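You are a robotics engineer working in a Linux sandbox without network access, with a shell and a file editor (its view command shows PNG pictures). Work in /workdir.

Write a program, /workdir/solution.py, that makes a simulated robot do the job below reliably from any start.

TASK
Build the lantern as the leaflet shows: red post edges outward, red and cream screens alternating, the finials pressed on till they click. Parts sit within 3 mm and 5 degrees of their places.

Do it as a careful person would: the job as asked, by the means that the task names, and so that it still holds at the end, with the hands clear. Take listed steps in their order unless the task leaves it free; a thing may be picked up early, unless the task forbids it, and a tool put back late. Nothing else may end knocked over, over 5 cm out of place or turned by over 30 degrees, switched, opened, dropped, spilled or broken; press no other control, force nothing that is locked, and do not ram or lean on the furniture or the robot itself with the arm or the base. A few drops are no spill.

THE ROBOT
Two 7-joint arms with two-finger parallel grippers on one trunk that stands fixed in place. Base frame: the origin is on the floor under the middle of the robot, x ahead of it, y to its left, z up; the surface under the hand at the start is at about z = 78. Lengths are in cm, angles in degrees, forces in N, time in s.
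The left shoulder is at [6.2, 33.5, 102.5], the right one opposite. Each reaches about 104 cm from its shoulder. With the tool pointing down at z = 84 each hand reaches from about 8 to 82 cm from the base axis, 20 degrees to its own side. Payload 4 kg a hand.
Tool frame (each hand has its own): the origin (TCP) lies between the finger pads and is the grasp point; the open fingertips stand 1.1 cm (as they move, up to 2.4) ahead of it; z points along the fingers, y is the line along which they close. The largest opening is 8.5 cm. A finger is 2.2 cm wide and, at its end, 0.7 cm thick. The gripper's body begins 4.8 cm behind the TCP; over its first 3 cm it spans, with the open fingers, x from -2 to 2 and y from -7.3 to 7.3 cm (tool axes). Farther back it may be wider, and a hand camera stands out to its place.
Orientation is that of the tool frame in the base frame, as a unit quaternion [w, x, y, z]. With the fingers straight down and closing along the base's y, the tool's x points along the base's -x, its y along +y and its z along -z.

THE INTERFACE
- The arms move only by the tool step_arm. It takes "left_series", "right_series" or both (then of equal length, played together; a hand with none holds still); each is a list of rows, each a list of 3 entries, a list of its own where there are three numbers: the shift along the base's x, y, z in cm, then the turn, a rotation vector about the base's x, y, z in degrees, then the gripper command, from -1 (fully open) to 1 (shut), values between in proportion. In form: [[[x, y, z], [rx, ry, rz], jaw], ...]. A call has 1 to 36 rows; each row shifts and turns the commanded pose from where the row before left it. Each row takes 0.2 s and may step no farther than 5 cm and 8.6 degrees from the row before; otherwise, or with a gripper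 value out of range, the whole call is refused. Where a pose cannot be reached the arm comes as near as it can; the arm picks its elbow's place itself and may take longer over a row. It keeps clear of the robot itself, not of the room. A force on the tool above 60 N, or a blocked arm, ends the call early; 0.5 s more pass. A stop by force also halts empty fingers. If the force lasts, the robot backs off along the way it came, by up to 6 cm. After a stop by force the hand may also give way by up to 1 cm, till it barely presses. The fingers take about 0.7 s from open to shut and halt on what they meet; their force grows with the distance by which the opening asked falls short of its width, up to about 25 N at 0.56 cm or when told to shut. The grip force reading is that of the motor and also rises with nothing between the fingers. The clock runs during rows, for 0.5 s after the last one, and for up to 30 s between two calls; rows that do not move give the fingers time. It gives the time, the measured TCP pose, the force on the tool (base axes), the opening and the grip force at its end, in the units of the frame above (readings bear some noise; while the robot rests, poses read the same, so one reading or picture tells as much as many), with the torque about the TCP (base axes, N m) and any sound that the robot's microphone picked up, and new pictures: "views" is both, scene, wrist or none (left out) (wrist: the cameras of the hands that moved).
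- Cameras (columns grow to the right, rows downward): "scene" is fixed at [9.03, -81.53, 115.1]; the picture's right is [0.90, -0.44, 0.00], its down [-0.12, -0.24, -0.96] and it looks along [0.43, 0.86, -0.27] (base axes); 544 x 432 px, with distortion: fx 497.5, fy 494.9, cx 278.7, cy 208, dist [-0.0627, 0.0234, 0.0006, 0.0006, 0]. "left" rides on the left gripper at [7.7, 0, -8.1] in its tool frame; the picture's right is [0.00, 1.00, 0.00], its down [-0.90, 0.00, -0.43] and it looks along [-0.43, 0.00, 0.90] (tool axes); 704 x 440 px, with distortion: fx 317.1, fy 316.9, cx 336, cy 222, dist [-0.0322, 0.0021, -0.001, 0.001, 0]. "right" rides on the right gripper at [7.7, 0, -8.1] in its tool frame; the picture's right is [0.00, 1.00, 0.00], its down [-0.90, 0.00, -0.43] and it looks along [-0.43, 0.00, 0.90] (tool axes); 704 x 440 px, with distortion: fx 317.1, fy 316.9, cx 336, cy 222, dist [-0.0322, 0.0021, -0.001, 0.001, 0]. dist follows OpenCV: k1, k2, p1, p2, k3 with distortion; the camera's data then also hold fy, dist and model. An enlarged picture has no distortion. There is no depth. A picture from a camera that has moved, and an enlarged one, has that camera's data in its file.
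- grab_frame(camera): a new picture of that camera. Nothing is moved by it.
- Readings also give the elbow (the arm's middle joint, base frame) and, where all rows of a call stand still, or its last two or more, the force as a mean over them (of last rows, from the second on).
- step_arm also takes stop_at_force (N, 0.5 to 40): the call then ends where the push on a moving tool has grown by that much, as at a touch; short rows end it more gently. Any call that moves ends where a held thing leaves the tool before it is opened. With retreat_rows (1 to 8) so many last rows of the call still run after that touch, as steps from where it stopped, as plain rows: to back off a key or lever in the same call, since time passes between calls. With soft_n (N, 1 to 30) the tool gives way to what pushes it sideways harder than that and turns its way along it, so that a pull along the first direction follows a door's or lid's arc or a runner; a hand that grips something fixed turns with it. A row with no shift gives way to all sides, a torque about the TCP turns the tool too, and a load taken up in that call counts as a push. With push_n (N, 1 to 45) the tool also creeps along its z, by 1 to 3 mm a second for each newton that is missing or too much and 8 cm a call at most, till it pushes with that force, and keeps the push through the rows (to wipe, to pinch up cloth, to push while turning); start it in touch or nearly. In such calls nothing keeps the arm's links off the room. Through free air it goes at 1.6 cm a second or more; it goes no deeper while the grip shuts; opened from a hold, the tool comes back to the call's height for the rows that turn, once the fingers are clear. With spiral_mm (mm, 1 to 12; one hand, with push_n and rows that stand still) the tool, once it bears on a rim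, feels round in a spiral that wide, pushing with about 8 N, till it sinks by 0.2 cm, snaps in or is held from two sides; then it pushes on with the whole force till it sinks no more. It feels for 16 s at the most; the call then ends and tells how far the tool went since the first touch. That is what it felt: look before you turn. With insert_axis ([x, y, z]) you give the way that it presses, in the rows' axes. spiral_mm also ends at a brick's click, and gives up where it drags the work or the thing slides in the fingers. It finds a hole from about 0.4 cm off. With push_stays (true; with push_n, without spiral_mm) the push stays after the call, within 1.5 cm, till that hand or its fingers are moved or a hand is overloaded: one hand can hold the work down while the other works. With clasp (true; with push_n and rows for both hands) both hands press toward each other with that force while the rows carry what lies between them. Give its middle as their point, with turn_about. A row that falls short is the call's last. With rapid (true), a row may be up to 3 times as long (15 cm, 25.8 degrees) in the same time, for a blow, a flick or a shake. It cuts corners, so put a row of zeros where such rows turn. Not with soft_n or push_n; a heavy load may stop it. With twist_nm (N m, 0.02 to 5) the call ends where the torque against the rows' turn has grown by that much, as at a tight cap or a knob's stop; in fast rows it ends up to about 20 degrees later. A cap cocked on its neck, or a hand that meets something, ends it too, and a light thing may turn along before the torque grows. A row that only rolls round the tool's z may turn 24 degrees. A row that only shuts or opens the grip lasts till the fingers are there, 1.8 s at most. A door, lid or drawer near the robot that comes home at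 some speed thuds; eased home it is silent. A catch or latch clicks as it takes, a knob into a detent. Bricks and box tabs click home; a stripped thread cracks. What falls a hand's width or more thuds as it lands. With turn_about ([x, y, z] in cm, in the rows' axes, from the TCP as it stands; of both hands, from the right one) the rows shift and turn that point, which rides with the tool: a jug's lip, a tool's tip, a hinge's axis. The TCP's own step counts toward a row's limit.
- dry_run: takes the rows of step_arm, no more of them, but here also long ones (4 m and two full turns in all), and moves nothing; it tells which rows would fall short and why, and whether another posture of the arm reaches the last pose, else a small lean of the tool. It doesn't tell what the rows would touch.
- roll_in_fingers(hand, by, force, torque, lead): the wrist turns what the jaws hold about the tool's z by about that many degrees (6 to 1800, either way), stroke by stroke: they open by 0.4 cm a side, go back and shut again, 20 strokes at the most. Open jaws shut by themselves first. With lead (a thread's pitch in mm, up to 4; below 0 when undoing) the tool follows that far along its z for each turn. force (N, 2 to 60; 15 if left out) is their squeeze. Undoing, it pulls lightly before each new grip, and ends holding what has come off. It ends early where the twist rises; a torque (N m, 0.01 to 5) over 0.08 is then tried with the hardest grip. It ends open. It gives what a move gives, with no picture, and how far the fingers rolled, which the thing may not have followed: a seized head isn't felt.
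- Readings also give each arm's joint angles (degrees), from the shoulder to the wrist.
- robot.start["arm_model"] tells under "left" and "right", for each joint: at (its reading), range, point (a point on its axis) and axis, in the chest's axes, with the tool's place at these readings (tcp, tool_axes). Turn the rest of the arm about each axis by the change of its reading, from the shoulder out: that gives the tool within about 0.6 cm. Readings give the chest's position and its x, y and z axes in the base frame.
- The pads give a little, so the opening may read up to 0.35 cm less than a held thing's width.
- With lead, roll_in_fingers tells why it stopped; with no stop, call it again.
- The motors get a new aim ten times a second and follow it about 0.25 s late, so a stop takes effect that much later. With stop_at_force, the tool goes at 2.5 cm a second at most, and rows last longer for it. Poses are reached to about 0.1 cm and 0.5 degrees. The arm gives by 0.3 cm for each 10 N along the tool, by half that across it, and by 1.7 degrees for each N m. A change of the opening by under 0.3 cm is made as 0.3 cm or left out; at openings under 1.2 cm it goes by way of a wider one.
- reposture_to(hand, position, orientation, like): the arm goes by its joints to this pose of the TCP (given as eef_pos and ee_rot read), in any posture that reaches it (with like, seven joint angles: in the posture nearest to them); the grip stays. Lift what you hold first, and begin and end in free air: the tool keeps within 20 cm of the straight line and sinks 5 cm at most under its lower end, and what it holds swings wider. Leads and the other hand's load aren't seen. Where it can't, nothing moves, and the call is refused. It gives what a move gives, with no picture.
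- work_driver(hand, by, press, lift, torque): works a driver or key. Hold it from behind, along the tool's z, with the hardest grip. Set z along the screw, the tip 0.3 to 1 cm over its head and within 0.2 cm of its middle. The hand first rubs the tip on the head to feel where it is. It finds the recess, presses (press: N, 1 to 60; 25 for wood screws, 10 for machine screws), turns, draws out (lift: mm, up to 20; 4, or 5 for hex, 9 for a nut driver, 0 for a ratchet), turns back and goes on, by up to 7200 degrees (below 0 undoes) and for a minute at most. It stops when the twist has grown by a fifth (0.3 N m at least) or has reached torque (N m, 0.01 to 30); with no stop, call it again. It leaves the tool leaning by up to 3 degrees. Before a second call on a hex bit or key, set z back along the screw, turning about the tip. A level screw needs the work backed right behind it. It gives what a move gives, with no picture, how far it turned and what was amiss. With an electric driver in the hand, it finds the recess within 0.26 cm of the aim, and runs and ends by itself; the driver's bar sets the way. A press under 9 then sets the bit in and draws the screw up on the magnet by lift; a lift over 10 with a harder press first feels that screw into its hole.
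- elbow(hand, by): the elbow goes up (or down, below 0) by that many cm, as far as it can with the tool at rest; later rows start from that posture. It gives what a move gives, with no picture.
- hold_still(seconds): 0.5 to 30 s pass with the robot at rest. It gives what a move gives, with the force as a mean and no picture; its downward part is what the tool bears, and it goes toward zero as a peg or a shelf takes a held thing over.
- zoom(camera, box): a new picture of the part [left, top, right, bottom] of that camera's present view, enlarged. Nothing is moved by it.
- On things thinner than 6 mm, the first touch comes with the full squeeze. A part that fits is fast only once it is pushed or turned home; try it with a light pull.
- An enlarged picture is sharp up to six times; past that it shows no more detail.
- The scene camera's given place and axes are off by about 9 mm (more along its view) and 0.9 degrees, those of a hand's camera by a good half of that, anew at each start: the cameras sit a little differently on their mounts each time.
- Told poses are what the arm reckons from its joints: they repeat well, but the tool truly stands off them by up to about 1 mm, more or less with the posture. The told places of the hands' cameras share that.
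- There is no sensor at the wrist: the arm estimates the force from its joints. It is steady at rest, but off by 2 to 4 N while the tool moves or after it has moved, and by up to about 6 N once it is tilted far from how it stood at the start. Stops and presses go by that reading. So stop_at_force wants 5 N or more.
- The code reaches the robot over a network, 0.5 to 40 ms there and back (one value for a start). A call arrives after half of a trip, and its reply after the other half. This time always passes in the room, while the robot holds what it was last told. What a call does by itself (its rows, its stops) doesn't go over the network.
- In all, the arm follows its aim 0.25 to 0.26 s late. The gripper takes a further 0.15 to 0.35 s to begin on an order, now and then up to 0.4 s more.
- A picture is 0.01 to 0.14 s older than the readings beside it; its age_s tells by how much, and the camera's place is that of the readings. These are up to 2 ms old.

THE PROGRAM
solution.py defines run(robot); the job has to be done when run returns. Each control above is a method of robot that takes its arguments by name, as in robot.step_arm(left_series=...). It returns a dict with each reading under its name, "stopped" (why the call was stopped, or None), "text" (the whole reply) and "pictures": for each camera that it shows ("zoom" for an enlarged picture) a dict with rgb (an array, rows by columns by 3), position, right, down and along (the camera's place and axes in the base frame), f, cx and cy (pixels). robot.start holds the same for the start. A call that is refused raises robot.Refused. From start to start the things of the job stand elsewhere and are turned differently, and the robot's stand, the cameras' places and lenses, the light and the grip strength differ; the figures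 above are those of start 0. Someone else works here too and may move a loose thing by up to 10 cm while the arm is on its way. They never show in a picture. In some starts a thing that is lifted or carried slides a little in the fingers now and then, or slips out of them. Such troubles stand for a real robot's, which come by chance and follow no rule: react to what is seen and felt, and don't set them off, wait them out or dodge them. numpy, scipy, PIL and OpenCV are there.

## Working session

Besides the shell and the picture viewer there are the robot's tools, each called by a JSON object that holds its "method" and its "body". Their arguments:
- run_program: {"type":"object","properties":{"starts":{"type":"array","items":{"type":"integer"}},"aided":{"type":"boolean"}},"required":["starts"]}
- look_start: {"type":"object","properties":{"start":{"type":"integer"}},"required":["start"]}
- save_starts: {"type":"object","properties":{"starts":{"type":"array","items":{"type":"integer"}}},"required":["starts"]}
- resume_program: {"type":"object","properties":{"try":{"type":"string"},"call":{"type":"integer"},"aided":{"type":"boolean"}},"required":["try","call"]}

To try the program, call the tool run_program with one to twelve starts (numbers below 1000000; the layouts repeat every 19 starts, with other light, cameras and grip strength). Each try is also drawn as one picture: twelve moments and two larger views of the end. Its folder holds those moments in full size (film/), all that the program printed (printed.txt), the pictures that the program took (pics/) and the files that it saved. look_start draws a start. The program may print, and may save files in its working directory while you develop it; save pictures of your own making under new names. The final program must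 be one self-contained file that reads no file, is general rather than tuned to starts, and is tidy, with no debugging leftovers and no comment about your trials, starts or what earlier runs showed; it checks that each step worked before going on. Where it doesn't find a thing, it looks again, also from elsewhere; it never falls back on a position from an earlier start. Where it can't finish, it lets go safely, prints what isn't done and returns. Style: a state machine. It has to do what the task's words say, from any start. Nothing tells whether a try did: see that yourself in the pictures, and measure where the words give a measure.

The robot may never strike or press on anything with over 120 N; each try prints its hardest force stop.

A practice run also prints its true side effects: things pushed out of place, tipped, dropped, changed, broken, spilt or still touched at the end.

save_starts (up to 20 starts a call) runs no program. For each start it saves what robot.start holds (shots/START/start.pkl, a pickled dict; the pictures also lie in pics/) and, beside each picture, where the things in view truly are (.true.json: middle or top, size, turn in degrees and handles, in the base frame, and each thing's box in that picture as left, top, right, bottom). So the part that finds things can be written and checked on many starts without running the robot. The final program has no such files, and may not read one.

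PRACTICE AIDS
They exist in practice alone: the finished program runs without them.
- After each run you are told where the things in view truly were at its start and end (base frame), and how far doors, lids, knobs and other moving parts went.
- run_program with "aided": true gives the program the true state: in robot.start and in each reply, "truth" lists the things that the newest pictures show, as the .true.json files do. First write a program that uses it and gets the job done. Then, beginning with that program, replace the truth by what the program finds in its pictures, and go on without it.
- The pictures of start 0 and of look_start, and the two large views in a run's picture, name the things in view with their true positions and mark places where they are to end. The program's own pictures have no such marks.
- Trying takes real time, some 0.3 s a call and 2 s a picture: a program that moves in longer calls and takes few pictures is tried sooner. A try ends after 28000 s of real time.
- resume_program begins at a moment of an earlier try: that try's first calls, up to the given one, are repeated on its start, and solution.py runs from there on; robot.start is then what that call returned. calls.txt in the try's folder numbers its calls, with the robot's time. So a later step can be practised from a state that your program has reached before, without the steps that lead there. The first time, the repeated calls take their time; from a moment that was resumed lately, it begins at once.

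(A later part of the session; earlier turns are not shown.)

```bash
cd /workdir; cat src/f_bench.py src/z_debug.py
```

```text
# ------------------------------------------------------------------ what stands on the table

SOCKETS = [placed(rectangle(-0.55, 0.55, -0.45, 0.45), 60 * k, (SOCKET_RADIUS, 0))[::-1] for k in range(6)]
BASE_LOOPS = [polygon(9.7), polygon(2.12, 12)[::-1], *SOCKETS]
RING_LOOPS = [polygon(9.8), polygon(5.73, 6, 30)[::-1], *SOCKETS]
BARE_WOOD = {"left": ((-18, -7), (-12, -7), (-15, 1), (-15, 7)), "right": ((-6, -8.5), (-6, 8.5), (8, -8.5), (8, 8.5))}
WORK_AREA = (10, -62), (92, 58)


def ramp(value, zero, one):
    return np.clip((value - zero) / (one - zero), 0, 1)


def tint(rgb, wood):
    """How much lighter, redder and yellower than the trays' wood."""
    ratio = np.log((rgb + 6) / (wood + 6))
    return ratio[..., 1], ratio[..., 0] - ratio[..., 1], ratio[..., 1] - ratio[..., 2]


def patch(centre, radius, height):
    return np.array([[centre[0] + x, centre[1] + y, height]
                     for x, y in itertools.product(np.linspace(-radius, radius, 7), repeat=2)])


def find_flat(shape, loops, height, rise, yaws, views, others=()):
    """A thing whose outline lies at that height, rise over its origin; None if not seen."""
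    matches = [Plan(view, height, *WORK_AREA, 0.33, others).match(loops, yaws) for view in views]
    fits = [Fit(Thing(shape, pose.raised(-rise)), views, (0.5, 0.5, 0.3, 0.4, 0.4, 2), others)
            for pose, score in matches if score > 0.25]
    thing, score = best_fit(fits) if fits else (None, 0)
    return thing.at(Pose.flat([*thing.pose.p[:2], height - rise], thing.pose.yaw)) if score > 0.6 else None


class Bench:
    """The trays, the lantern so far and the loose parts, as last seen."""

    def __init__(self):
        self.trays = {}
        self.base = None
        self.loose = []
        self.steps = leaflet()
        self.fences = []

    @property
    def seats(self):
        return [seat for step in self.steps for seat in step]

    def seated(self, seat):
        return Thing(seat.kind.shape, self.base.pose @ seat.pose, seat.colour)

    def lantern(self):
        return [self.base] + [self.seated(seat) for seat in self.seats if seat.filled] if self.base else []

    def finished(self, place):
        """The trays and the whole lantern, its base at that pose."""
        parts = [Thing(seat.kind.shape, place @ seat.pose) for seat in self.seats if seat.kind is not CANDLES]
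        return [*self.trays.values(), Thing(BASE, place), *parts]

    def top(self):
        """How high the lantern stands over its base."""
        return max([0] + [seat.pose.p[2] + seat.kind.height for seat in self.seats if seat.filled])

    def things(self):
        return [*self.trays.values(), *self.lantern(), *self.loose]

    def parts(self, kind, colour=None):
        return [part for part in self.loose if part.shape is kind.shape and part.colour == colour]

    def lacks(self, kind):
        """How many parts of that kind are still needed and not known."""
        needed = sum(seat.kind is kind and not seat.filled for seat in self.seats)
        return needed - sum(part.shape is kind.shape for part in self.loose)

    def floor_at(self, point):
        """The height of the table, tray or base under the point."""
        heights = [TABLE_Z]
        for thing in [*self.trays.values(), *self.lantern()[:1]]:
            local = thing.pose.inv() @ point
            heights += [thing.pose.p[2] + prism.high for prism in thing.shape.prisms
                        if np.ptp(prism.plan, axis=0).min() > 3 and prism.distance(np.r_[local[:2], prism.low + 0.1]) < 0]
        return max(heights)

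    def fence_in(self):
        """Keeps the hands high beside the trays and behind the base, where other things stand."""
        left, right = self.trays["left"].pose, self.trays["right"].pose
        self.fences = [Thing(Shape().solid(rectangle(-25, 40, 21, 60), 0, 11), left),
                       Thing(Shape().solid(rectangle(-20, 40, -60, -13), 0, 8), right)]
        behind = max(self.base.pose.p[0] + 13, (left @ [7.5, -11, 0])[0])
        sides = (right @ [24, 15, 0])[1], (left @ [6.5, -5, 0])[1]
        stand = Shape()
        for distance, height in ((0, 6), (4, 13), (9, 26)):
            stand.solid(rectangle(behind + distance, behind + 35, *sides), 0, height)
        self.fences.append(Thing(stand, Pose([0, 0, TABLE_Z])))

    def rack(self, kind):
        """The parts of that kind, where their tray would hold them."""
        if kind is POSTS:
            tray, places = "left", [Pose.flat([x, y, RACK_TOP], -90) for x, y in RACK_PLACES]
        else:
            tray, places = "right", [Pose([x, y, BOARD]) for x, y in SLOT_PLACES]
        return [Thing(kind.shape, self.trays[tray].pose @ place) for place in places]

    def is_new(self, part):
        return all(other.shape is not part.shape or norm(other.middle - part.middle) > 1.5
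                   for other in self.things())

    def calibrate(self, arm, kind, views):
        """Measures the arm's camera on its tray or the ring, then notes what the tray holds."""
        racked = self.parts(kind)
        if len(views) < 3:
            raise Setback(f"the {arm.side} camera can't be brought round its tray")
        ring = kind is SCREENS and find_flat(RING, RING_LOOPS, TABLE_Z + RING_REST + RING_THICK, RING_THICK,
                                             range(0, 60, 3), views, racked)
        for _ in range(2):
            target, arm.mount = measure_mount(ring or self.trays[arm.side], views, racked, arm.mount)
            if ring:
                ring = target
                self.loose = [ring] + racked
            self.spot_tray(arm.side, views)
        tray = self.trays[arm.side]
        bare = tray.pose @ np.vstack([patch(place, 2, BOARD) for place in BARE_WOOD[arm.side]])
        arm.wood = np.median(np.vstack([view.colours(bare, self.loose) for view in views]), axis=0)
        self.loose = [part for part in self.loose if part not in racked]
        self.spot_racked(kind, views)

    def spot_tray(self, side, views):
        shape, board = (POST_TRAY, POST_BOARD) if side == "left" else (SCREEN_TRAY, SCREEN_BOARD)
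        tray = find_flat(shape, [board], TABLE_Z + BOARD, BOARD, range(-40, 41, 2), views, self.loose)
        if tray:
            self.trays[side] = tray
        return tray is not None

    def spot(self, kind, arm):
        """Notes the loose parts of that kind in the arm's newest picture."""
        if isinstance(kind, RoundKind):
            self.spot_round(kind, arm)
        elif kind is RINGS:
            self.spot_ring(arm.latest)
        else:
            self.spot_tray(kind.hand, [arm.latest])
            self.spot_racked(kind, [arm.latest])

    def spot_racked(self, kind, views):
        """Notes the posts or screens that stand in their tray."""
        places = [part for part in self.rack(kind) if self.is_new(part)]
        for place in places:
            others = self.things() + [other for other in places if other is not place]
            others = [other for other in others if norm(other.pose.p - place.pose.p) > 1]
            part, score = kind.fit_loose(place, views, others)
            if kind is SCREENS:
                part.colour = kind.colour(part, views, others)
            if score > kind.least_agreement and (part.colour or kind is POSTS):
                self.loose.append(part)

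    def spot_ring(self, view):
        others = [thing for thing in self.things() if thing.shape is not SCREEN_TRAY]
        finds = []
        for rest in (RING_REST, BOARD, 0):
            ring = find_flat(RING, RING_LOOPS, TABLE_Z + rest + RING_THICK, RING_THICK, range(0, 60, 3), [view], others)
            if ring:
                finds.append(RINGS.fit_loose(ring, [view], others))
        if finds:
            self.loose.append(max(finds, key=lambda each: each[1])[0])

    def likeness(self, kind, view, wood, middle, span, fineness):
        """A plan round the middle, and how much each cell of it looks like that kind of part."""
        low, high = np.maximum(middle[:2] - span, WORK_AREA[0]), np.minimum(middle[:2] + span, WORK_AREA[1])
        others = [thing for thing in self.things() if thing.shape not in (POST_TRAY, SCREEN_TRAY)]
        plan = Plan(view, TABLE_Z + BOARD / 2 + kind.radius, low, high, kind.radius / fineness, others)
        if self.base:
            plan.valid &= ~plan.behind(self.base.at(self.base.pose.raised(-0.01)))
        likeness = np.float32(kind.likeness(*tint(plan.rgb, wood)) * plan.valid)
        disc = cv2.getStructuringElement(cv2.MORPH_ELLIPSE, (int(0.7 * fineness) | 1,) * 2)
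        return plan, cv2.morphologyEx(likeness, cv2.MORPH_CLOSE, disc)

    def spot_round(self, kind, arm):
        """Notes the candle or the finials in the arm's newest picture: blobs of the right
        colour and size, each then tried in an enlarged picture, standing and lying."""
        view = arm.latest
        plan, likeness = self.likeness(kind, view, arm.wood, view.eye, 30, 6)
        blobs = cv2.GaussianBlur(likeness, (0, 0), 3.5) - cv2.GaussianBlur(likeness, (0, 0), 11)
        peaks = np.argwhere((blobs == ndimage.maximum_filter(blobs, 9)) & (blobs > 0.2))
        for peak in sorted(peaks, key=lambda at: -blobs[tuple(at)])[:len(self.parts(kind)) + self.lacks(kind) + 3]:
            point = plan.point(*peak)
            known = any(thing.hides(point[None], view.eye, 0.1)[0] for thing in self.parts(kind) + self.fences)
            if self.lacks(kind) > 0 and not known:
                part = self.identify(kind, arm.zoom(point, kind.close_up), arm.wood, point)
                if part and self.is_new(part):
                    self.loose.append(part)

    def identify(self, kind, view, wood, point):
        """The round part that shows on the sight line through the point, or None."""
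        plan, likeness = self.likeness(kind, view, wood, point, 4 * kind.radius, 12)
        others, guesses, finds = self.things(), [], []
        floors = (TABLE_Z, TABLE_Z + BOARD, TABLE_Z + RACK_TOP, TABLE_Z + BASE_HEIGHT)
        for floor, direction in itertools.product(floors, (None, *range(0, 360, 15))):
            centre = at_height(view.eye, point, floor + (kind.waist if direction is None else kind.radius))
            if any(abs(self.floor_at(centre + kind.radius * heading(yaw)) - floor) < 0.06 for yaw in range(0, 360, 60)):
                part, overlap = plan.overlap(kind.resting(centre, direction), likeness, 10)
                centre = part.pose @ [0, 0, kind.waist]
                free = all(other.distance(centre) > 0.6 * kind.radius for other in others if other.shape is POST)
                if free and abs(self.floor_at(centre) - floor) < 0.06:
                    guesses.append((overlap, part))
        while guesses and len(finds) < 4:
            guess = max(guesses, key=lambda each: (not each[1].lying, each[0]))[1]
            guesses = [each for each in guesses if angle_between(each[1].pose.axis, guess.pose.axis) > 40]
            finds.append(self.match_round(kind, guess, view, plan, likeness))
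        match, part = max(finds, key=lambda each: each[0], default=(0, None))
        return part if match > kind.least_match else None

    def match_round(self, kind, guess, view, plan, likeness):
        """Fits a round part; gives how well its edges, its colour and its flame bear it out."""
        others = self.things()
        part, score = kind.fit_loose(guess, [view], others, 0.8)
        flame = agreement(Thing(FLAME, part.pose), [view], [*others, part]) if kind is CANDLES else 0
        return score + plan.overlap(part, likeness, 1)[1] + flame / 2, part

    def confirm(self, part, views, wood):
        """Sees whether a loose part is still there; gives it as it now shows, or forgets it."""
        kind = KIND_OF[part.shape]
        self.loose.remove(part)
        if isinstance(kind, RoundKind):
            plan, likeness = self.likeness(kind, views[-1], wood, part.middle, 4 * kind.radius, 12)
            match, part = self.match_round(kind, part, views[-1], plan, likeness)
            there = match > kind.least_match - 0.1
        else:
            part, score = kind.fit_loose(part, views, self.things())
            there = score > kind.least_agreement
        if there:
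            self.loose.append(part)
        return part if there else None

    def frame(self):
        """The lantern as one thing.  The screens have play, so they only hide."""
        shape = Shape().add(BASE, Pose())
        for seat in self.seats:
            if seat.filled:
                shape.add(seat.kind.shape, seat.pose, seat.kind in (POSTS, RINGS, FINIALS))
        return Thing(shape, self.base.pose)

    def set_base(self, pose):
        """Notes the base's pose; of its six like turns, the one nearest to the last."""
        last = self.base.pose.yaw if self.base else 0
        self.base = Thing(BASE, Pose.flat([*pose.p[:2], TABLE_Z + BASE_HEIGHT], last + wrap(pose.yaw - last, 60)))

    def refit_base(self, views, others=(), least=0.5):
        """Fits the lantern as it stands; tells whether it was about where it was thought to be."""
        frame, others = self.frame(), [*others, *self.loose]
        found, score = fit(frame, views, (0.15, 0.15, 0.04, 0.05, 0.05, 0.8), others)
        if score < 0.62:
            fits = [Fit(frame.at(frame.pose.spun(yaw)), views, (0.5, 0.5, 0.04, 0.05, 0.05, 1.5), others)
                    for yaw in (0, -3, 3)]
            moved, better = best_fit(fits, 2)
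            found, score = (moved, better) if better > score + 0.03 else (found, score)
        if score > least:
            self.set_base(found.pose)
        return score > least

    def spot_base(self, view, others=()):
        """Finds the base afresh, with whatever stands on it."""
        others, trays = [*others, *self.loose], list(self.trays.values())
        if self.base:
            fits = [Fit(each, [view], (0.4, 0.4, 0.04, 0.05, 0.05, 1.8), others) for each in sweep(self.frame(), view, trays)]
            found, score = best_fit(fits) if fits else (None, 0)
            if score > 0.5:
                self.set_base(found.pose)
                return True
        found = find_flat(BASE, BASE_LOOPS, TABLE_Z + BASE_HEIGHT, 0, range(0, 60, 3), [view], others)
        if found and all(tray.distance(found.pose.p) > 7 for tray in trays):
            self.set_base(found.pose)
            return True
        return False

    def pinned(self, seat, views, others):
        """A finial's seat, centred on the pin as it shows."""
        pose = self.seated(seat).pose
        pin, score = fit(Thing(POST_PIN, pose.raised(-POST_BODY - RING_THICK)), views[-1:],
                         (0.07, 0.07, 0.02, 0, 0, 0), [*others, self.seated(self.steps[4][0])])
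        return Pose([*pin.pose.p[:2], pose.p[2]], pose.R) if score > 0.5 else pose

    def is_seated(self, seat, views):
        """Whether the part shows in its seat; one that is hidden is taken on trust."""
        part = self.seated(seat)
        others = [thing for thing in self.things() if thing.shape is not part.shape
                  or norm(thing.pose.p - part.pose.p) > 0.1]
        if not traces_of(part, views, others, 0):
            return seat.filled
        found, score = fit(part, views, (0.1, 0.1, 0.15, 0.5, 0.5, 1), others, Pose(part.middle, part.pose.R))
        return score > 0.4 and norm(found.middle - part.middle) < 0.35




# ---- dev only ----
import pickle as _pk, time as _tm, io as _io, base64 as _b64, traceback as _tb
np.set_printoptions(precision=2, suppress=True, linewidth=200)
class _D: n=0; clock=0; log=None; rec=None; truth=[]; hook=None; fits=[]; t0=_tm.time(); stop=None; resume=None; job=None
def _log(*a):
    if _D.log is None: _D.log=open('log.txt','w')
    _D.log.write(' '.join(str(x) for x in a)+'\n'); _D.log.flush()
_SHAPES={k:v for k,v in list(globals().items()) if isinstance(v,(Shape,Kind))}
_NAME={id(v):k for k,v in _SHAPES.items()}
def _nm(t): return _NAME.get(id(t.shape),'lantern')
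def _ps(p): return '%s az%.0f ln%.1f'%(p.p, azimuth(p.axis) if p.lean>45 else p.yaw, p.lean)
class _P(_pk.Pickler):
    def persistent_id(s,o):
        if isinstance(o,(Shape,Kind)) and id(o) in _NAME: return _NAME[id(o)]
        if isinstance(o,Rig): return 'rig'
        if isinstance(o,View): return 'none'
        if isinstance(o,type) and globals().get(o.__name__) is o: return 'c:'+o.__name__
class _U(_pk.Unpickler):
    def persistent_load(s,k): return s.rig if k=='rig' else None if k=='none' else globals()[k[2:]] if k[:2]=='c:' else _SHAPES[k]
_call=Rig.call
def _rcall(self,name,**a):
    _D.n+=1
    try: r=_call(self,name,**a)
    except Setback as e:
        _log('  #%d'%_D.n,name,'REFUSED',e)
        if _D.rec: _pk.dump((name,a,str(e)),_D.rec); _D.rec.flush()
        raise
    if _D.rec:
        c=dict(r); c['pictures']={k:dict(v,rgb=cv2.imencode('.png',np.uint8(v['rgb']))[1].tobytes()) for k,v in (r.get('pictures') or {}).items()}
        _pk.dump((name,a,c),_D.rec); _D.rec.flush()
    if r.get('truth'): _D.truth=r['truth']
    if 'clock' in r:
        _D.clock=r['clock']; h=a.get('hand') or ('left' if 'left_series' in a else 'right')
        ex=[l for l in r['text'].split('\n') if l and not l.startswith(('left_','right_','chest','clock','truth')) and 'joints allow' not in l]
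        _log('  #%d t%.0f'%(_D.n,_D.clock),name[:4],h[0],len(a.get(h+'_series',[])),{k:v for k,v in a.items() if 'series' not in k and k in('stop_at_force','push_n','soft_n','spiral_mm')} or '',r[h+'_eef_pos'],'F',r[h+'_wrist_force'],'o',r[h+'_opening'],str(ex)[:260] if ex else '')
    elif name=='dry_run':
        if 'every row' not in r['text']: _log('  #%d dry'%_D.n,r['text'][:300])
    else: _log('  #%d'%_D.n,name)
    return r
Rig.call=_rcall
_best=best_fit
def best_fit(fits,keep=3):
    t,s=_best(fits,keep); _D.fits.append(round(s,2))
    if _D.hook: _D.hook(t,s,fits[0].views,fits[0].others)
    return t,s
def _err(t):
    key={'CANDLE':'candle','FINIAL':'finial','POST':'post','SCREEN':'screen','RING':'ring','BASE':'base'}.get(_nm(t))
    T=_D.truth.get('things',[]) if isinstance(_D.truth,dict) else _D.truth
    c=[a for a in T if key and key in a['name']]
    if not c: return ''
    m={'POST':t.pose@[-.13,0,6.25],'FINIAL':t.pose@[0,0,1.235]}.get(_nm(t),t.middle)
    a=min(c,key=lambda a:norm(np.array(a['centre'])-m))
    return 'ERR%s tyaw%s ttilt%s'%(m-a['centre'],a.get('yaw'),a.get('tilt'))
def _wrap(cls,name,show):
    f=getattr(cls,name)
    def g(self,*a,**k):
        _D.fits=[]; r=f(self,*a,**k); _log('     ',name,_D.fits[-8:],show(self,r,a)); return r
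    setattr(cls,name,g)
def _th(t): return 'None' if t is None else '%s %s %s'%(_nm(t),_ps(t.pose),_err(t))
_wrap(Bench,'identify',lambda s,r,a:_th(r))
_wrap(Bench,'confirm',lambda s,r,a:_th(r)+(' moved %s'%(r.pose.p-a[0].pose.p) if r else ''))
_wrap(Bench,'refit_base',lambda s,r,a:(r,_th(s.base)))
_wrap(Bench,'spot_base',lambda s,r,a:(r,s.base and _th(s.base)))
_wrap(Bench,'spot_tray',lambda s,r,a:(r,a[0] in s.trays and _th(s.trays[a[0]])))
_wrap(Bench,'spot_ring',lambda s,r,a:[_th(t) for t in s.parts(RINGS)])
_wrap(Bench,'spot_racked',lambda s,r,a:[(t.colour,round(t.pose.yaw)) for t in s.loose if t.shape is a[0].shape])
_wrap(Bench,'calibrate',lambda s,r,a:('mount',a[0].mount@a[0].lens-a[0].lens,rotvec_of(a[0].mount.R),'wood',a[0].wood))
_wrap(Job,'withdraw',lambda s,r,a:'MISS %d sunk %.2f askew %s'%(s.seat.misses,s.sunk,s.askew))
_wrap(Job,'lower',lambda s,r,a:'h %.2f foot %s'%(r,(s.arm.held.pose.p-s.bench.seated(s.seat).pose.p)[:2]))
_wrap(Bench,'pinned',lambda s,r,a:r.p-s.seated(a[0]).pose.p)
_wrap(Bench,'is_seated',lambda s,r,a:(a[0].name,r))
_wrap(Arm,'see_load',lambda s,r,a:(_th(s.held),'slid',s.load.pose@(_D.job.grasp.tool@[0,0,fingertip(s.width)-1])-[0,0,fingertip(s.width)-1],rotvec_of(s.load.pose.R@_D.job.grasp.tool.R)))
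def _state(st):
    name=st.name.lower(); f=getattr(Job,name)
    def g(self):
        if _D.stop and _D.stop(self,st): _D.stop=None; _log('STOP'); return State.DONE
        if _D.clock>2500 and st is not State.FINISH: _log('TIMECAP'); return State.FINISH
        extra=''
        if st is State.TAKE: extra='%s tool %s fingers %s cost %.1f direct %s'%(_th(self.part),(self.part.pose@self.grasp.tool).p,(self.part.pose@self.grasp.tool).axis,self.grasp.cost,self.grasp.direct)
        _log('== %s #%d t%.0f real%.0f'%(st.name,_D.n,_D.clock,_tm.time()-_D.t0),self.seat and '%s@%.0f'%(self.seat.name,self.seat.pose.yaw) or '',extra)
        if _D.rec and st in (State.NEXT,State.CARRY,State.PRESS,State.RECOVER):
            b=_io.BytesIO(); _P(b).dump((st.name,self.__dict__)); _pk.dump(('state',_D.n,b.getvalue()),_D.rec)
        try: return f(self)
        except Setback as e: _log('!! SETBACK',e); raise
        except Exception: _log(_tb.format_exc()); raise
    setattr(Job,name,g)
for _s in State:
    if _s is not State.DONE: _state(_s)
def _restore(job,blob):
    u=_U(_io.BytesIO(blob)); u.rig=job.rig; name,d=u.load(); job.__dict__.update(d); return State[name]
def run(robot):
    _D.rec=open('rec.pkl','wb'); c=dict(robot.start); c['pictures']={k:{a:b for a,b in v.items() if a!='rgb'} for k,v in (c.get('pictures') or {}).items()}; _pk.dump(c,_D.rec)
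    if _D.resume:
        job=Job.__new__(Job); job.rig=Rig(robot); _D.n,reading,blob=_pk.loads(_b64.b64decode(_D.resume)); _pk.dump(('resume',_D.n,(reading,blob)),_D.rec)
        if 'left_eef_pos' not in job.rig.reading: job.rig.reading=reading
        st=_restore(job,blob); first=Job.survey
        def once(self): Job.survey=first; return st
        Job.survey=once
    else: job=Job(robot)
    _D.job=job; job.run()
```

```bash
cd /workdir; cat src/c_vision.py; cat dev/build.py dev/sm.py dev/lg.sh
```

```text
# -------------------------------------------------------------------------------- vision

class View:
    """A picture of a hand camera, with the hand's pose and the correction of the mount."""

    def __init__(self, picture, tool, opening, lens, mount):
        self.rgb = np.float32(picture["rgb"])
        self.smooth = cv2.GaussianBlur(self.rgb, (0, 0), 0.8)
        self.size = vec(self.rgb.shape[1], self.rgb.shape[0])
        self.focal = vec(picture["f"], picture.get("fy", picture["f"]))
        self.centre = vec(picture["cx"], picture["cy"]) - 0.5
        self.dist = np.array(picture.get("dist", np.zeros(5)), float)
        left, _, right = np.linalg.svd(np.column_stack([picture[k] for k in ("right", "down", "along")]))
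        self.told = Pose(tool @ lens, left @ right)
        self.tool = tool
        self.fingers = Thing(fingers_shape(opening), tool)
        self.remount(mount)

    def remount(self, mount):
        self.camera = self.tool @ mount @ self.tool.inv() @ self.told
        self.eye = self.camera.p

    def project(self, points):
        local = self.camera.inv() @ points
        depth = np.maximum(local[..., 2], 0.5)
        x, y = np.clip(local[..., 0] / depth, -2, 2), np.clip(local[..., 1] / depth, -2, 2)
        k1, k2, p1, p2, k3 = self.dist
        r2 = x * x + y * y
        gain = 1 + r2 * (k1 + r2 * (k2 + r2 * k3))
        bent = np.stack([x * gain + 2 * p1 * x * y + p2 * (r2 + 2 * x * x),
                         y * gain + p1 * (r2 + 2 * y * y) + 2 * p2 * x * y], -1)
        return np.where(local[..., 2:] > 0.5, bent * self.focal + self.centre, -1e4)

    def contains(self, pixels, margin=2.0):
        return np.all((pixels > margin) & (pixels < self.size - 1 - margin), axis=-1)

    def shows(self, points, others=()):
        """Which points are in the picture and not behind the fingers or the other things."""
        seen = self.contains(self.project(points)) & ~self.fingers.hides(points, self.eye, 0.08)
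        for other in others:
            seen &= ~other.hides(points, self.eye, -0.03)
        return seen

    def sample(self, pixels, image=None):
        grid = np.float32(pixels).reshape(len(pixels), -1, 2)
        image = self.smooth if image is None else image
        values = cv2.remap(image, grid, None, cv2.INTER_LINEAR, borderMode=cv2.BORDER_REPLICATE)
        return values.reshape(*pixels.shape[:-1], 3)

    def colours(self, points, others=()):
        """The colours at those of the points that it shows."""
        points = points[self.shows(points, others)]
        return self.sample(self.project(points)) if len(points) else np.zeros((0, 3))

    def scale(self, point):
        """Pixels to the cm at that point."""
        return self.focal[0] / norm(point - self.eye)


class Trace:
    """The colour steps across a thing's visible edges in one view."""

    def __init__(self, thing, view, others, reach):
        scale = view.scale(thing.middle)
        eye = thing.pose.inv() @ view.eye
        points, tangents = thing.shape.outline(eye, max(3.0 / scale, 0.08))
        points, tangents = thing.pose @ points, tangents @ thing.pose.R.T
        seen = view.shows(points, others)
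        if thing.shape is not FINIAL:
            seen &= ~thing.hides(points, view.eye, -0.03)
        points, tangents = points[seen], tangents[seen]
        self.view, self.points, self.scale = view, points, scale
        if not len(points):
            return
        pixels = view.project(points)
        along = unit(view.project(points + 0.01 * tangents) - pixels)
        self.pixels, self.normals = pixels, along[:, ::-1] * [1, -1]
        self.rates = np.stack([((view.project(points + 0.01 * e) - pixels) * self.normals).sum(1)
                               for e in np.eye(3)], 1) / 0.01
        self.half = int(np.clip(reach * scale, 4, 120))
        offsets = np.arange(-self.half - 1, self.half + 2)
        line = pixels[:, None] + offsets[:, None] * self.normals[:, None]
        colours = sum(view.sample(line + shift * along[:, None]) for shift in (-1.2, 0, 1.2)) / 3
        self.steps = norm(colours[:, 2:] - colours[:, :-2])
        self.contrast = self.steps / (6 + 0.04 * colours[:, 1:-1].mean(-1))
        self.evidence = self.contrast ** 2 / (1 + self.contrast ** 2)
        self.peaks = np.zeros_like(self.steps, bool)
        self.peaks[:, 1:-1] = (self.steps[:, 1:-1] > self.steps[:, :-2]) & (self.steps[:, 1:-1] >= self.steps[:, 2:])

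    def jacobian(self, frame, pivot):
        """Pixels across the edges for each cm and degree of motion in that frame."""
        lever = np.cross(self.points - pivot, self.rates)
        return np.hstack([self.rates @ frame, np.radians(lever @ frame)])

    def nearest(self, spread):
        """For each point, the offset of the likeliest edge and the trust in it."""
        offsets = np.arange(-self.half, self.half + 1)
        liking = self.peaks * self.evidence * np.exp(-0.5 * (offsets / spread) ** 2)
        best = np.clip(liking.argmax(1), 1, len(offsets) - 2)
        rows = np.arange(len(best))
        before, at, after = (self.steps[rows, best + k] for k in (-1, 0, 1))
        fine = np.clip(0.5 * (before - after) / np.minimum(before - 2 * at + after, -1e-6), -0.5, 0.5)
        return offsets[best] + fine, self.evidence[rows, best] * self.peaks[rows, best]


def traces_of(thing, views, others, reach):
    traces = [Trace(thing, view, others, reach) for view in views]
    return [trace for trace in traces if len(trace.points) >= 6]


def agreement(thing, views, others=()):
    """The share of its visible outline along which the pictures show an edge."""
    hits = []
    for trace in traces_of(thing, views, others, 0):
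        tolerance = max(1.0, 0.04 * trace.scale)
        offsets, trust = trace.nearest(tolerance)
        hits.append(trust * (np.abs(offsets) < 1.3 * tolerance))
    return float(np.concatenate(hits).mean()) if hits else 0.0


class Fit:
    """Moves a thing onto its edges in the views.

    slack is how far it may be off: three shifts and three turns in the frame, by default its own.
    """

    def __init__(self, thing, views, slack, others=(), frame=None):
        self.thing, self.views, self.others = thing, views, others
        self.slack = np.maximum(np.array(slack, float), 1e-4)
        self.start, self.frame, self.step = thing.pose, frame or thing.pose, np.zeros(6)
        radius = norm(thing.corners - self.frame.p).max()
        self.reach = self.slack[:3].max() + radius * math.radians(self.slack[3:].max())
        self.random = np.random.default_rng(0)
        self.score = 0.0

    def advance(self, step):
        self.step = self.step + step
        self.thing = self.thing.at(self.start.nudged(self.step, self.frame))

    def jacobian(self, trace):
        return trace.jacobian(self.frame.R, self.frame @ self.step[:3])

    def search(self, share):
        """Takes the best of many poses within that share of the slack."""
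        tries = self.random.normal(size=(1500, 6)) * self.slack * share
        tries[0] = 0
        merit, count = np.zeros(len(tries)), 0
        for trace in traces_of(self.thing, self.views, self.others, 2.5 * self.reach * share):
            blur = max(0.7, 0.12 * self.reach * share * trace.scale)
            ridge = ndimage.maximum_filter1d(trace.evidence * trace.peaks, int(blur) | 1, axis=1)
            ridge = ndimage.gaussian_filter1d(ridge, blur / 2 + 0.4, axis=1)
            some = np.arange(0, len(ridge), 1 + len(ridge) // 250)
            columns = np.rint(self.jacobian(trace)[some] @ tries.T).astype(int) + trace.half
            merit += ridge[some[:, None], np.clip(columns, 0, 2 * trace.half)].sum(0)
            count += len(some)
        merit = merit / max(count, 1) - 0.003 * (((self.step + tries) / self.slack) ** 2).sum(1)
        self.advance(tries[merit.argmax()])
        self.score = merit.max()
        return self

    def polish(self):
        """Narrows the search, then settles by least squares; the score is the agreement."""
        self.search(0.45).search(0.2)
        for spread in (0.15, 0.1, 0.06, 0.04, 0.04):
            system, pull = np.diag(self.slack ** -2.0), -self.step / self.slack ** 2
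            for trace in traces_of(self.thing, self.views, self.others, 3 * spread):
                offsets, weights = weighted_offsets(trace, spread)
                jacobian = self.jacobian(trace)
                system += jacobian.T @ (weights[:, None] * jacobian)
                pull += jacobian.T @ (weights * offsets)
            self.advance(np.linalg.solve(system, pull))
        self.score = agreement(self.thing, self.views, self.others)
        return self


def best_fit(fits, keep=3):
    """Of several first guesses, the thing that agrees best with the views, and its agreement."""
    hopeful = sorted((each.search(1.0) for each in fits), key=lambda each: -each.score)[:keep]
    best = max((each.polish() for each in hopeful), key=lambda each: each.score)
    return best.thing, best.score


def fit(thing, views, slack, others=(), frame=None):
    return best_fit([Fit(thing, views, slack, others, frame)])


def slides(shifts, turns=(0,)):
    """A grid of ways in which a part may move between the pads, as steps in the tool's axes."""
    return np.array([(x, 0, z, 0, angle, 0) for x in shifts for z in shifts for angle in turns])


def slide_merits(thing, blurs, others, pads, steps):
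    """How well the views, each good to its blur, show a held part after each of the steps.

    Only edges that such steps shift count, strong ones most, and each view has about the same
    say however few of them it shows.
    """
    merits = np.zeros(len(steps))
    reach = 0.3 + np.abs(steps).max(0) @ [1, 0, 0.5, 0, 0.2, 0]
    for trace in traces_of(thing, list(blurs), others, reach):
        jacobian = trace.jacobian(pads.R, pads.p)
        weights = np.minimum(norm(jacobian * [2, 0, 2, 0, 12, 0]) / trace.scale, 1) ** 2
        some = np.flatnonzero(weights > 0.05)
        some = some[::1 + len(some) // 120]
        if len(some):
            blur = max(1.0, blurs[trace.view] * trace.scale)
            bell = -0.5 * (np.arange(-int(2.5 * blur), int(2.5 * blur) + 1) / blur) ** 2
            strength = (trace.peaks * trace.contrast ** 2 / (9 + trace.contrast ** 2))[some]
            ridge = np.exp(ndimage.grey_dilation(np.log(strength + 1e-4), structure=bell[None], mode="constant", cval=-9))
            columns = np.clip(np.rint(jacobian[some] @ steps.T).astype(int) + trace.half, 0, 2 * trace.half)
            merits += weights[some] @ np.take_along_axis(ridge, columns, 1) / (weights[some].sum() + 3)
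    return merits


def sweep(thing, view, others):
    """Slides and turns an upright thing over the table; gives it at the places where the view
    shows its edges best."""
    cell, count = 0.5, 24
    light = cv2.GaussianBlur(np.log(view.rgb + 12), (0, 0), max(0.8, 0.3 * cell * view.scale(thing.middle)))
    down, right = (slope.mean(-1) for slope in np.gradient(light, axis=(0, 1)))
    slope = np.float32(np.stack([right, down, 0 * down], -1) / np.hypot(np.hypot(right, down), 0.03)[..., None])
    shifts = np.array([(x, y, 0) for x, y in itertools.product(cell * np.arange(-count, count + 1), repeat=2)])
    yaws, scores = np.arange(-30, 30, 3), []
    for yaw in yaws:
        turned = thing.at(thing.pose.spun(yaw))
        points, tangents = thing.shape.outline(turned.pose.inv() @ view.eye, 0.6)
        points, tangents = turned.pose @ points, tangents @ turned.pose.R.T
        some = np.flatnonzero(~turned.hides(points, view.eye, -0.03))
        some = some[::1 + len(some) // 220]
        places = points[some] + shifts[:, None]
        pixels = view.project(places)
        along = unit(view.project(places + 0.05 * tangents[some]) - pixels)
        found = view.sample(pixels, slope)
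        across = np.abs(found[..., 0] * along[..., 1] - found[..., 1] * along[..., 0])
        lengthwise = np.abs((found[..., :2] * along).sum(-1))
        scores.append(((across - lengthwise) * view.contains(pixels)).mean(1))
    best = np.max(scores, axis=0).reshape(2 * count + 1, -1)
    peaks = np.flatnonzero(best == ndimage.maximum_filter(best, 3))
    finds = [thing.at(thing.pose.spun(yaws[np.argmax(scores, axis=0)[k]]).shifted(shifts[k]))
             for k in peaks[np.argsort(-best.ravel()[peaks])]]
    return [find for find in finds if all(other.distance(find.pose.p) > 7 for other in others)][:6]


def weighted_offsets(trace, spread):
    """Offsets to the nearest edges, and weights that discount those beyond the spread."""
    spread = max(1.0, spread * trace.scale)
    offsets, trust = trace.nearest(spread)
    noise = max(1.0, 0.04 * trace.scale)
    return offsets, trust / (1 + (offsets / spread) ** 2) ** 2 / noise ** 2 * min(1.0, 40 / len(offsets))


def measure_mount(thing, views, others, mount):
    """Corrects the camera's mount so that views from several sides agree on one flat thing.

    The thing is first fitted in each view alone; those fits lead the joint one to the right edges.
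    """
    slack = vec(2, 2, 0.01, 0.02, 0.02, 5, 0.4, 0.4, 0.4, 0.6, 0.6, 0.6)
    start, first, step = thing.pose, mount, np.zeros(12)
    lens = Pose(views[0].tool.inv() @ views[0].told.p)
    alone = {view: view.camera.inv() @ fit(thing, [view], (0.6, 0.6, 0.4, 0.5, 0.5, 1.2), others)[0].pose
             for view in views}
    for stage, spread in enumerate((1.0, 0.4, 0.2, 0.1, 0.1, 0.06, 0.04, 0.04)):
        system, pull = np.diag(slack ** -2.0), -step / slack ** 2
        for trace in traces_of(thing, views, others, 3 * spread):
            view = trace.view
            if stage < 4:
                pixels = view.project(view.camera @ alone[view] @ thing.pose.inv() @ trace.points)
                offsets = ((pixels - trace.pixels) * trace.normals).sum(1)
                weights = 40 / len(offsets) / (1 + (offsets / (spread * trace.scale)) ** 2) ** 2
            else:
                offsets, weights = weighted_offsets(trace, spread)
            jacobian = np.hstack([trace.jacobian(thing.pose.R, thing.pose.p), -trace.jacobian(view.tool.R, view.eye)])
            system += jacobian.T @ (weights[:, None] * jacobian)
            pull += jacobian.T @ (weights * offsets)
        step = step + np.linalg.solve(system, pull)
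        thing, mount = thing.at(start.nudged(step[:6], start)), first.nudged(step[6:], lens)
        for view in views:
            view.remount(mount)
    return thing, mount


def at_height(eye, points, height):
    """Where the sight lines through the points come to that height."""
    return eye + (points - eye) * (height - eye[2]) / (points[..., 2:] - eye[2])


class Plan:
    """A view redrawn from straight above, true for things at one height."""

    def __init__(self, view, height, low, high, cell, others=()):
        self.low, self.cell, self.height, self.eye = np.array(low, float), cell, height, view.eye
        x, y = np.meshgrid(np.arange(low[0], high[0], cell), np.arange(low[1], high[1], cell))
        points = np.stack([x, y, np.full_like(x, height)], -1)
        self.points = points.reshape(-1, 3)
        self.valid = view.shows(self.points, others).reshape(x.shape)
        blur = max(0.6, 0.4 * cell * view.scale(points.mean((0, 1))))
        self.rgb = view.sample(view.project(points), cv2.GaussianBlur(view.rgb, (0, 0), blur))

    def point(self, row, column):
        return np.r_[self.low + self.cell * vec(column, row), self.height]

    def behind(self, thing):
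        """The cells whose sight lines meet the thing before the table."""
        return thing.hides(at_height(self.eye, self.points, TABLE_Z), self.eye, 0.1).reshape(self.valid.shape)

    def cover(self, thing):
        """The cells that the first of a thing's round surfaces covers."""
        mask = np.zeros(self.valid.shape, np.uint8)
        for cone in cones(thing.shape.profiles[0][0]):
            cells = (at_height(self.eye, thing.pose @ cone, self.height)[:, :2] - self.low) / self.cell
            cv2.fillConvexPoly(mask, cv2.convexHull(np.int32(np.rint(16 * cells))), 255, cv2.LINE_AA, 4)
        return np.clip(np.float32(mask) / 127.5 - 1, 0, 1)

    def overlap(self, thing, likeness, reach):
        """Slides a round thing by up to so many cells over a map of what looks like it; gives it
        where it covers that best and leaves least of it over around itself, and how well."""
        inside = self.cover(thing)
        around = cv2.dilate(inside, cv2.getStructuringElement(cv2.MORPH_ELLIPSE, (11, 11))) - inside

        def under(values, mask):
            return cv2.matchTemplate(np.pad(np.float32(values * self.valid), reach), mask, cv2.TM_CCORR)

        score = under(likeness, inside) / (np.maximum(under(1, inside), 0.7 * inside.sum()) + under(likeness, around))
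        row, column = np.unravel_index(score.argmax(), score.shape)
        return thing.at(thing.pose.shifted(self.cell * vec(column - reach, row - reach, 0))), float(score.max())

    def match(self, loops, yaws):
        """The best flat pose for outlines that are light on their left, and its score."""
        light = cv2.GaussianBlur(np.log(self.rgb[..., 1] + 12), (0, 0), 0.7)
        slope = np.stack(np.gradient(light)[::-1], -1)
        slope *= (ndimage.binary_erosion(self.valid, iterations=2) / np.hypot(norm(slope), 0.07))[..., None]
        points, normals = [], []
        for corners in loops:
            for a, b in zip(corners, np.roll(corners, -1, 0)):
                count = max(2, round(norm(b - a) / self.cell))
                points.append(a + np.outer((np.arange(count) + 0.5) / count, b - a))
                normals.append(np.tile(unit(b - a)[::-1] * [-1, 1], (count, 1)))
        points, normals = np.vstack(points), np.vstack(normals)
        half = int(norm(points).max() / self.cell) + 2
        best = (-1.0, None)
        for yaw in yaws:
            cells = np.rint(placed(points, yaw) / self.cell).astype(int) + half
            kernel = np.zeros((2 * half + 1, 2 * half + 1, 2))
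            np.add.at(kernel, (cells[:, 1], cells[:, 0]), placed(normals, yaw) / len(points))
            score = sum(cv2.filter2D(np.float64(slope[..., k]), -1, kernel[..., k], borderType=cv2.BORDER_CONSTANT)
                        for k in (0, 1))
            if score.max() > best[0]:
                best = (score.max(), Pose.flat(self.point(*np.unravel_index(score.argmax(), score.shape)), yaw))
        return best[1], best[0]


"""build.py [final] | [stop=EXPR] [resume=RUN:CALL]"""
import sys,glob,pickle,base64
src=''.join(open(f).read() for f in sorted(glob.glob('/workdir/src/[a-y]_*.py')))
if 'final' not in sys.argv:
    src+=open('/workdir/src/z_debug.py').read()
    for a in sys.argv[1:]:
        if a.startswith('stop='): src+='_D.stop=lambda j,st: %s\n'%a[5:]
        if a.startswith('resume='):
            d,n=a[7:].split(':'); f=open('/workdir/runs/%s/rec.pkl'%d,'rb'); reading=pickle.load(f); best=None
            while True:
                try: r=pickle.load(f)
                except EOFError: break
                if r[0]=='state':
                    if r[1]<=int(n) and (best is None or r[1]>best[0]): best=(r[1],reading,r[2])
                elif isinstance(r[2],dict) and 'clock' in r[2]: reading=r[2]
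            print('resume at call',best[0]); src+='_D.resume=%r\n'%base64.b64encode(pickle.dumps(best))
compile(src,'solution.py','exec'); open('/workdir/solution.py','w').write(src); print(src.count('\n'),'lines')
"""sm.py RUNPREFIX : summary of the logs"""
import sys,glob,re
for d in sorted(glob.glob('/workdir/runs/%s*'%sys.argv[1]),key=lambda d:int(d.split('start')[1])):
    L=open(d+'/log.txt').read().split('\n'); out=[]; st=''; n=0
    for l in L:
        m=re.search(r'#(\d+)',l)
        if m: n=m[1]
        if l.startswith('== '): st=l
        if 'SETBACK' in l: out.append('#%s %s %s: %s'%(n,st.split()[1],' '.join(st.split()[5:7])[:18],l[11:]))
        if 'spiral_mm' in l: out.append('#%s spiral %s %s'%(n,' '.join(st.split()[5:7]),re.search(r'touch: (\[.*?\])',l)[1] if 'touch:' in l else l[-80:]))
        if 'MISS' in l: out.append('#%s %s %s'%(n,' '.join(st.split()[5:7]),l[l.index('MISS'):]))
        if 'Traceback' in l: out.append('CRASH')
        if 'heard' in l and 'snap' not in l: out.append('#%s %s'%(n,re.search(r"heard[^']*",l)[0]))
        if 'stopped' in l and 'changed by as much' not in l and 'spiral' not in l and 'snap' not in l: out.append('#%s %s'%(n,l[l.index('stopped'):][:110]))
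    print(d.split('/')[-1],st); print('\n'.join('    '+o for o in out[:int(sys.argv[2]) if len(sys.argv)>2 else 12]))
#!/bin/bash
# lg.sh RUN FROM TO : log lines between calls
awk -v a=$2 -v b=$3 '{ if (match($0,/#[0-9]+/)) n=substr($0,RSTART+1,RLENGTH-1)+0; if (n>=a && n<=b) print }' /workdir/runs/$1/log.txt | grep -v "grab_frame\|zoom$" | sed -e "s/\[\"stopped in row \([0-9]*\).*the force on the tool changed.*/STOP\1/" -e "s/{'stop_at_force': \([0-9.]*\)}/f\1/" -e 's/array//g' -e 's/np\.//g' | cut -c1-${4:-200}
```

```bash
cd /workdir; ls runs | tail -12; python3 dev/sm.py 015 8; dev/lg.sh 015_start16 40 100 220
```

```text
012_start8
012_start9
013_start2
014_start2
015_start11
015_start12
015_start14
015_start15
015_start16
015_start17
015_start18
015_start19
015_start11 == FINISH #555 t798 real1102 finial@180 
    #434 finial@180 MISS 1 sunk 0.38 askew False
    #442 finial@180 MISS 2 sunk 0.01 askew False
    #450 finial@180 MISS 3 sunk -0.01 askew False
    #459 finial@180 MISS 4 sunk -0.00 askew False
    #467 finial@180 MISS 5 sunk 0.03 askew False
    #475 finial@180 MISS 6 sunk 0.16 askew False
    #483 finial@180 MISS 7 sunk 0.15 askew False
    #492 finial@180 MISS 8 sunk -0.00 askew False
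015_start12 == FINISH #422 t626 real860 finial@-120 
    #166 post@60 MISS 1 sunk -0.03 askew False
    #172 post@60 MISS 2 sunk 0.01 askew False
    #375 TAKE finial@-120 FINIAL: the finial lies otherwise than it seemed
    #402 CARRY finial@-120: reposture_to was refused: it found no way there; nothing moved
    #406 CARRY finial@-120: reposture_to was refused: it found no way there; nothing moved
    #410 CARRY finial@-120: reposture_to was refused: it found no way there; nothing moved
    #414 CARRY finial@-120: reposture_to was refused: it found no way there; nothing moved
    #418 CARRY finial@-120: reposture_to was refused: it found no way there; nothing moved
015_start14 == FINISH #583 t898 real1189  
    #140 post@60 MISS 1 sunk -0.13 askew False
    #476 TAKE finial@120 FINIAL: the fingers did not get the finial
    #480 TAKE finial@120 FINIAL: the finial is not where it was
015_start15 == FINISH #586 t894 real1177  
    #224 red screen@30 MISS 1 sunk 0.02 askew False
    #232 red screen@30 MISS 2 sunk 0.02 askew False
    #281 red screen@-90 MISS 1 sunk 0.00 askew False
    #398 TAKE finial@-60 FINIAL: the finial is not where it was
015_start16 == FINISH #307 t292 real481 candle@0 
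    #66 candle@0 MISS 1 sunk 0.00 askew True
    #77 candle@0 MISS 2 sunk 0.00 askew True
    #87 candle@0 MISS 3 sunk 0.00 askew True
    #97 candle@0 MISS 4 sunk 0.00 askew True
    #107 candle@0 MISS 5 sunk 0.00 askew True
    #117 candle@0 MISS 6 sunk 0.00 askew True
    #127 candle@0 MISS 7 sunk 0.00 askew True
    #137 candle@0 MISS 8 sunk 0.00 askew True
015_start17 == FINISH #481 t788 real1136 cream screen@90 
    #166 post@120 MISS 1 sunk 0.03 askew False
    #194 post@180 MISS 1 sunk 0.00 askew False
    #278 CARRY cream screen@90: the right hand fell short
    #280 CARRY cream screen@90: the right hand fell short
    #282 CARRY cream screen@90: the right hand fell short
    #284 CARRY cream screen@90: the right hand fell short
    #286 CARRY cream screen@90: the right hand fell short
    #296 cream screen@90 MISS 1 sunk -0.65 askew False
015_start18 == FINISH #560 t850 real1130  
    #351 finial@-60 MISS 1 sunk 0.13 askew False
015_start19 == FINISH #597 t895 real1197  
    #61 TAKE candle@0 CANDLE: the candle is not where it was
    #225 red screen@30 MISS 1 sunk 0.02 askew False
    #295 cream screen@-30 MISS 1 sunk 0.02 askew False
    #345 cream screen@-150 MISS 1 sunk 0.01 askew False
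  #40 t72 step l 6  [38.03, 22.67, 104.39] F [2.0, 2.3, -1.5] o 8.52 
      identify [0.9, 0.17, 0.15, 0.19] CANDLE [32.13 18.6  78.8 ] az-0 ln0.5 ERR[ 0.05 -0.08  0.05] tyaw37.0 ttilt0
      identify [0.75, 0.24, 0.32, 0.27] FINIAL [40.12 33.43 78.8 ] az-0 ln0.1 ERR[7.91 4.92 0.33] tyaw87.0 ttilt90
      identify [0.52, 0.79, 0.43, 0.34] FINIAL [32.26 27.19 79.7 ] az88 ln90.1 ERR[ 0.09 -0.08 -0.  ] tyaw87.0 ttilt90
      identify [0.4, 0.78, 0.4, 0.39] FINIAL [37.15 28.24 79.7 ] az-147 ln90.1 ERR[ 3.91 -0.93  0.  ] tyaw87.0 ttilt90
      identify [0.56, 0.8, 0.44, 0.42] FINIAL [40.92 25.68 79.7 ] az11 ln90.0 ERR[ 9.94 -2.59  0.  ] tyaw87.0 ttilt90
      identify [0.53, 0.93, 0.53, 0.56] FINIAL [38.22 11.94 78.9 ] az-49 ln89.9 ERR[  6.83 -17.5   -0.8 ] tyaw87.0 ttilt90
      identify [0.65, 0.95, 0.58, 0.58] FINIAL [34.27 11.48 78.9 ] az-82 ln89.9 ERR[  2.26 -18.24  -0.8 ] tyaw87.0 ttilt90
== NEXT #48 t72 real106  
== CHOOSE #48 t72 real107 candle@0 
== TAKE #48 t72 real107 candle@0 CANDLE [32.13 18.6  78.8 ] az-0 ln0.5 ERR[ 0.05 -0.08  0.05] tyaw37.0 ttilt0 tool [32.15 18.63 83.66] fingers [-0.   -0.01 -1.  ] cost 0.0 direct True
  #50 t84 step l 36  [32.2, 18.66, 90.69] F [-0.2, 1.4, -0.2] o 5.71 
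  #51 t84 step l 1  [32.2, 18.66, 90.71] F [0.0, 1.7, -0.3] o 5.71 
      confirm [0.79] CANDLE [32.28 18.71 78.82] az0 ln0.0 ERR[0.18 0.02 0.07] tyaw37.0 ttilt0 moved [0.15 0.12 0.01]
  #54 t86 step l 4  [32.2, 18.77, 89.64] F [2.0, 1.9, -0.9] o 5.71 
  #55 t89 step l 10 f8.0 [32.31, 18.73, 83.68] F [1.9, 1.9, -1.9] o 5.71 
  #56 t91 step l 1  [32.29, 18.75, 83.7] F [0.9, 1.6, -1.9] o 4.01 
  #57 t93 step l 6 f25 [32.31, 18.71, 86.71] F [0.5, 1.1, -3.2] o 4.01 
== CARRY #57 t93 real123 candle@0 
  #59 t96 step l 15  [48.11, -2.04, 87.05] F [3.2, 1.1, -1.3] o 3.96 
== ALIGN #59 t96 real126 candle@0 
      see_load [0.41] ('CANDLE [47.9  -2.11 82.16] az16 ln0.1 ERR[-0.11 -0.02  2.71] tyaw56.0 ttilt1', 'slid', ([ 0.24, -0.02,  0.03]), ([ 0.04, -0.  ,  0.01]))
      refit_base [0.73] (True, 'BASE [48.18 -2.06 80.7 ] az1 ln0.0 ERR[0.08 0.04 0.05] tyaw-179.0 ttilt0')
== INSERT #61 t96 real128 candle@0 
  #62 t98 step l 2  [48.37, -1.95, 87.04] F [-0.5, 1.8, -1.4] o 3.96 
  #63 t99 step l 4 f8.0 [48.39, -2.01, 86.79] F [-1.8, 2.8, 5.2] o 3.96 
      lower [] h 2.70 foot [-0.01 -0.01]
  #64 t101 step l 15 f6.0 [48.39, -2.0, 86.8] F [-0.3, 2.1, -0.5] o 3.96 STOP6
      lower [] h 2.71 foot [-0.01 -0.01]
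  #65 t102 step l 15 f8.0 [48.39, -2.0, 86.8] F [0.1, 1.4, -0.6] o 3.96 STOP5
      lower [] h 2.71 foot [-0.   -0.01]
  #66 t103 step l 3 f30 [48.37, -2.0, 87.31] F [0.3, 2.3, -3.3] o 3.96 
      withdraw [] MISS 1 sunk 0.00 askew True
== CARRY #66 t103 real137 candle@0 
  #68 t104 step l 2  [48.43, -2.02, 87.02] F [1.1, 0.2, -1.2] o 3.96 
== ALIGN #68 t104 real138 candle@0 
      see_load [0.44] ('CANDLE [48.24 -2.05 81.33] az16 ln0.3 ERR[0.06 0.04 1.88] tyaw56.0 ttilt0', 'slid', ([0.17, 0.  , 0.84]), ([ 0.04, -0.  ,  0.01]))
      refit_base [0.82] (True, 'BASE [48.17 -2.02 80.7 ] az1 ln0.0 ERR[0.07 0.08 0.05] tyaw-179.0 ttilt0')
== INSERT #72 t104 real141 candle@0 
  #73 t106 step l 2  [48.38, -1.98, 87.89] F [2.1, 0.5, -2.8] o 3.96 
  #74 t107 step l 4 f8.0 [48.34, -1.96, 87.14] F [1.3, 2.2, -1.7] o 3.96 
      lower [] h 2.25 foot [-0.02  0.04]
  #75 t109 step l 12 f6.0 [48.38, -2.03, 86.79] F [1.3, 2.8, 0.3] o 3.96 STOP6
      lower [] h 1.90 foot [ 0.02 -0.04]
  #76 t110 step l 9 f8.0 [48.38, -2.03, 86.79] F [2.1, 2.3, -0.9] o 3.96 STOP5
      lower [] h 1.90 foot [ 0.02 -0.04]
  #77 t111 step l 3 f30 [48.33, -1.99, 87.31] F [1.2, 1.9, -3.8] o 3.96 
      withdraw [] MISS 2 sunk 0.00 askew True
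== CARRY #77 t111 real148 candle@0 
  #79 t112 step l 2  [48.32, -2.0, 87.9] F [1.4, 1.3, -4.7] o 3.96 
== ALIGN #79 t112 real149 candle@0 
      see_load [0.34] ('CANDLE [48.11 -2.04 83.01] az16 ln0.3 ERR[ 0.03 -0.05  2.66] tyaw56.0 ttilt0', 'slid', ([0.19, 0.  , 0.04]), ([-0.03, -0.  ,  0.01]))
      refit_base [0.79] (True, 'BASE [48.18 -2.04 80.7 ] az1 ln0.0 ERR[0.08 0.06 0.05] tyaw-179.0 ttilt0')
== INSERT #82 t112 real152 candle@0 
  #83 t113 step l 2  [48.25, -1.95, 87.08] F [0.9, 2.1, -2.3] o 3.96 
  #84 t115 step l 4 f8.0 [48.25, -1.94, 86.8] F [1.0, 2.1, 0.1] o 3.96 STOP4
      lower [] h 2.71 foot [-0.09  0.06]
  #85 t116 step l 15 f6.0 [48.26, -1.95, 86.8] F [1.1, 1.8, -0.4] o 3.96 STOP4
      lower [] h 2.71 foot [-0.08  0.05]
  #86 t118 step l 15 f8.0 [48.26, -1.95, 86.8] F [1.3, 2.0, -0.1] o 3.96 STOP5
      lower [] h 2.71 foot [-0.08  0.05]
  #87 t119 step l 3 f30 [48.32, -1.89, 87.32] F [0.5, 0.9, -3.8] o 3.96 
      withdraw [] MISS 3 sunk 0.00 askew True
== CARRY #87 t119 real158 candle@0 
  #89 t120 step l 2  [48.43, -1.99, 87.0] F [0.5, 0.6, -1.4] o 3.96 
== ALIGN #89 t120 real159 candle@0 
      see_load [0.46] ('CANDLE [48.18 -2.05 81.36] az16 ln0.2 ERR[-0.01 -0.05  1.91] tyaw56.0 ttilt0', 'slid', ([0.24, 0.  , 0.79]), ([ 0.01, -0.01,  0.03]))
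      refit_base [0.84] (True, 'BASE [48.22 -2.03 80.7 ] az1 ln0.0 ERR[0.12 0.07 0.05] tyaw-179.0 ttilt0')
== INSERT #92 t120 real162 candle@0 
  #93 t121 step l 2  [48.46, -2.1, 87.85] F [-1.3, 2.0, -2.7] o 3.96 
  #94 t122 step l 4 f8.0 [48.45, -2.08, 87.08] F [-0.3, 0.9, -1.7] o 3.96 
      lower [] h 2.24 foot [-0.02 -0.1 ]
  #95 t124 step l 12 f6.0 [48.46, -2.07, 86.81] F [1.3, 1.9, -1.2] o 3.96 STOP6
      lower [] h 1.97 foot [-0.01 -0.09]
  #96 t126 step l 10 f8.0 [48.46, -2.06, 86.81] F [0.7, 2.2, -1.0] o 3.96 STOP5
      lower [] h 1.97 foot [-0.01 -0.08]
  #97 t127 step l 3 f30 [48.48, -2.06, 87.31] F [1.2, 1.3, -2.9] o 3.96 
      withdraw [] MISS 4 sunk 0.00 askew True
== CARRY #97 t127 real169 candle@0 
  #99 t128 step l 2  [48.46, -1.98, 87.82] F [-0.8, 1.4, -3.0] o 3.96 
== ALIGN #99 t128 real170 candle@0 
```

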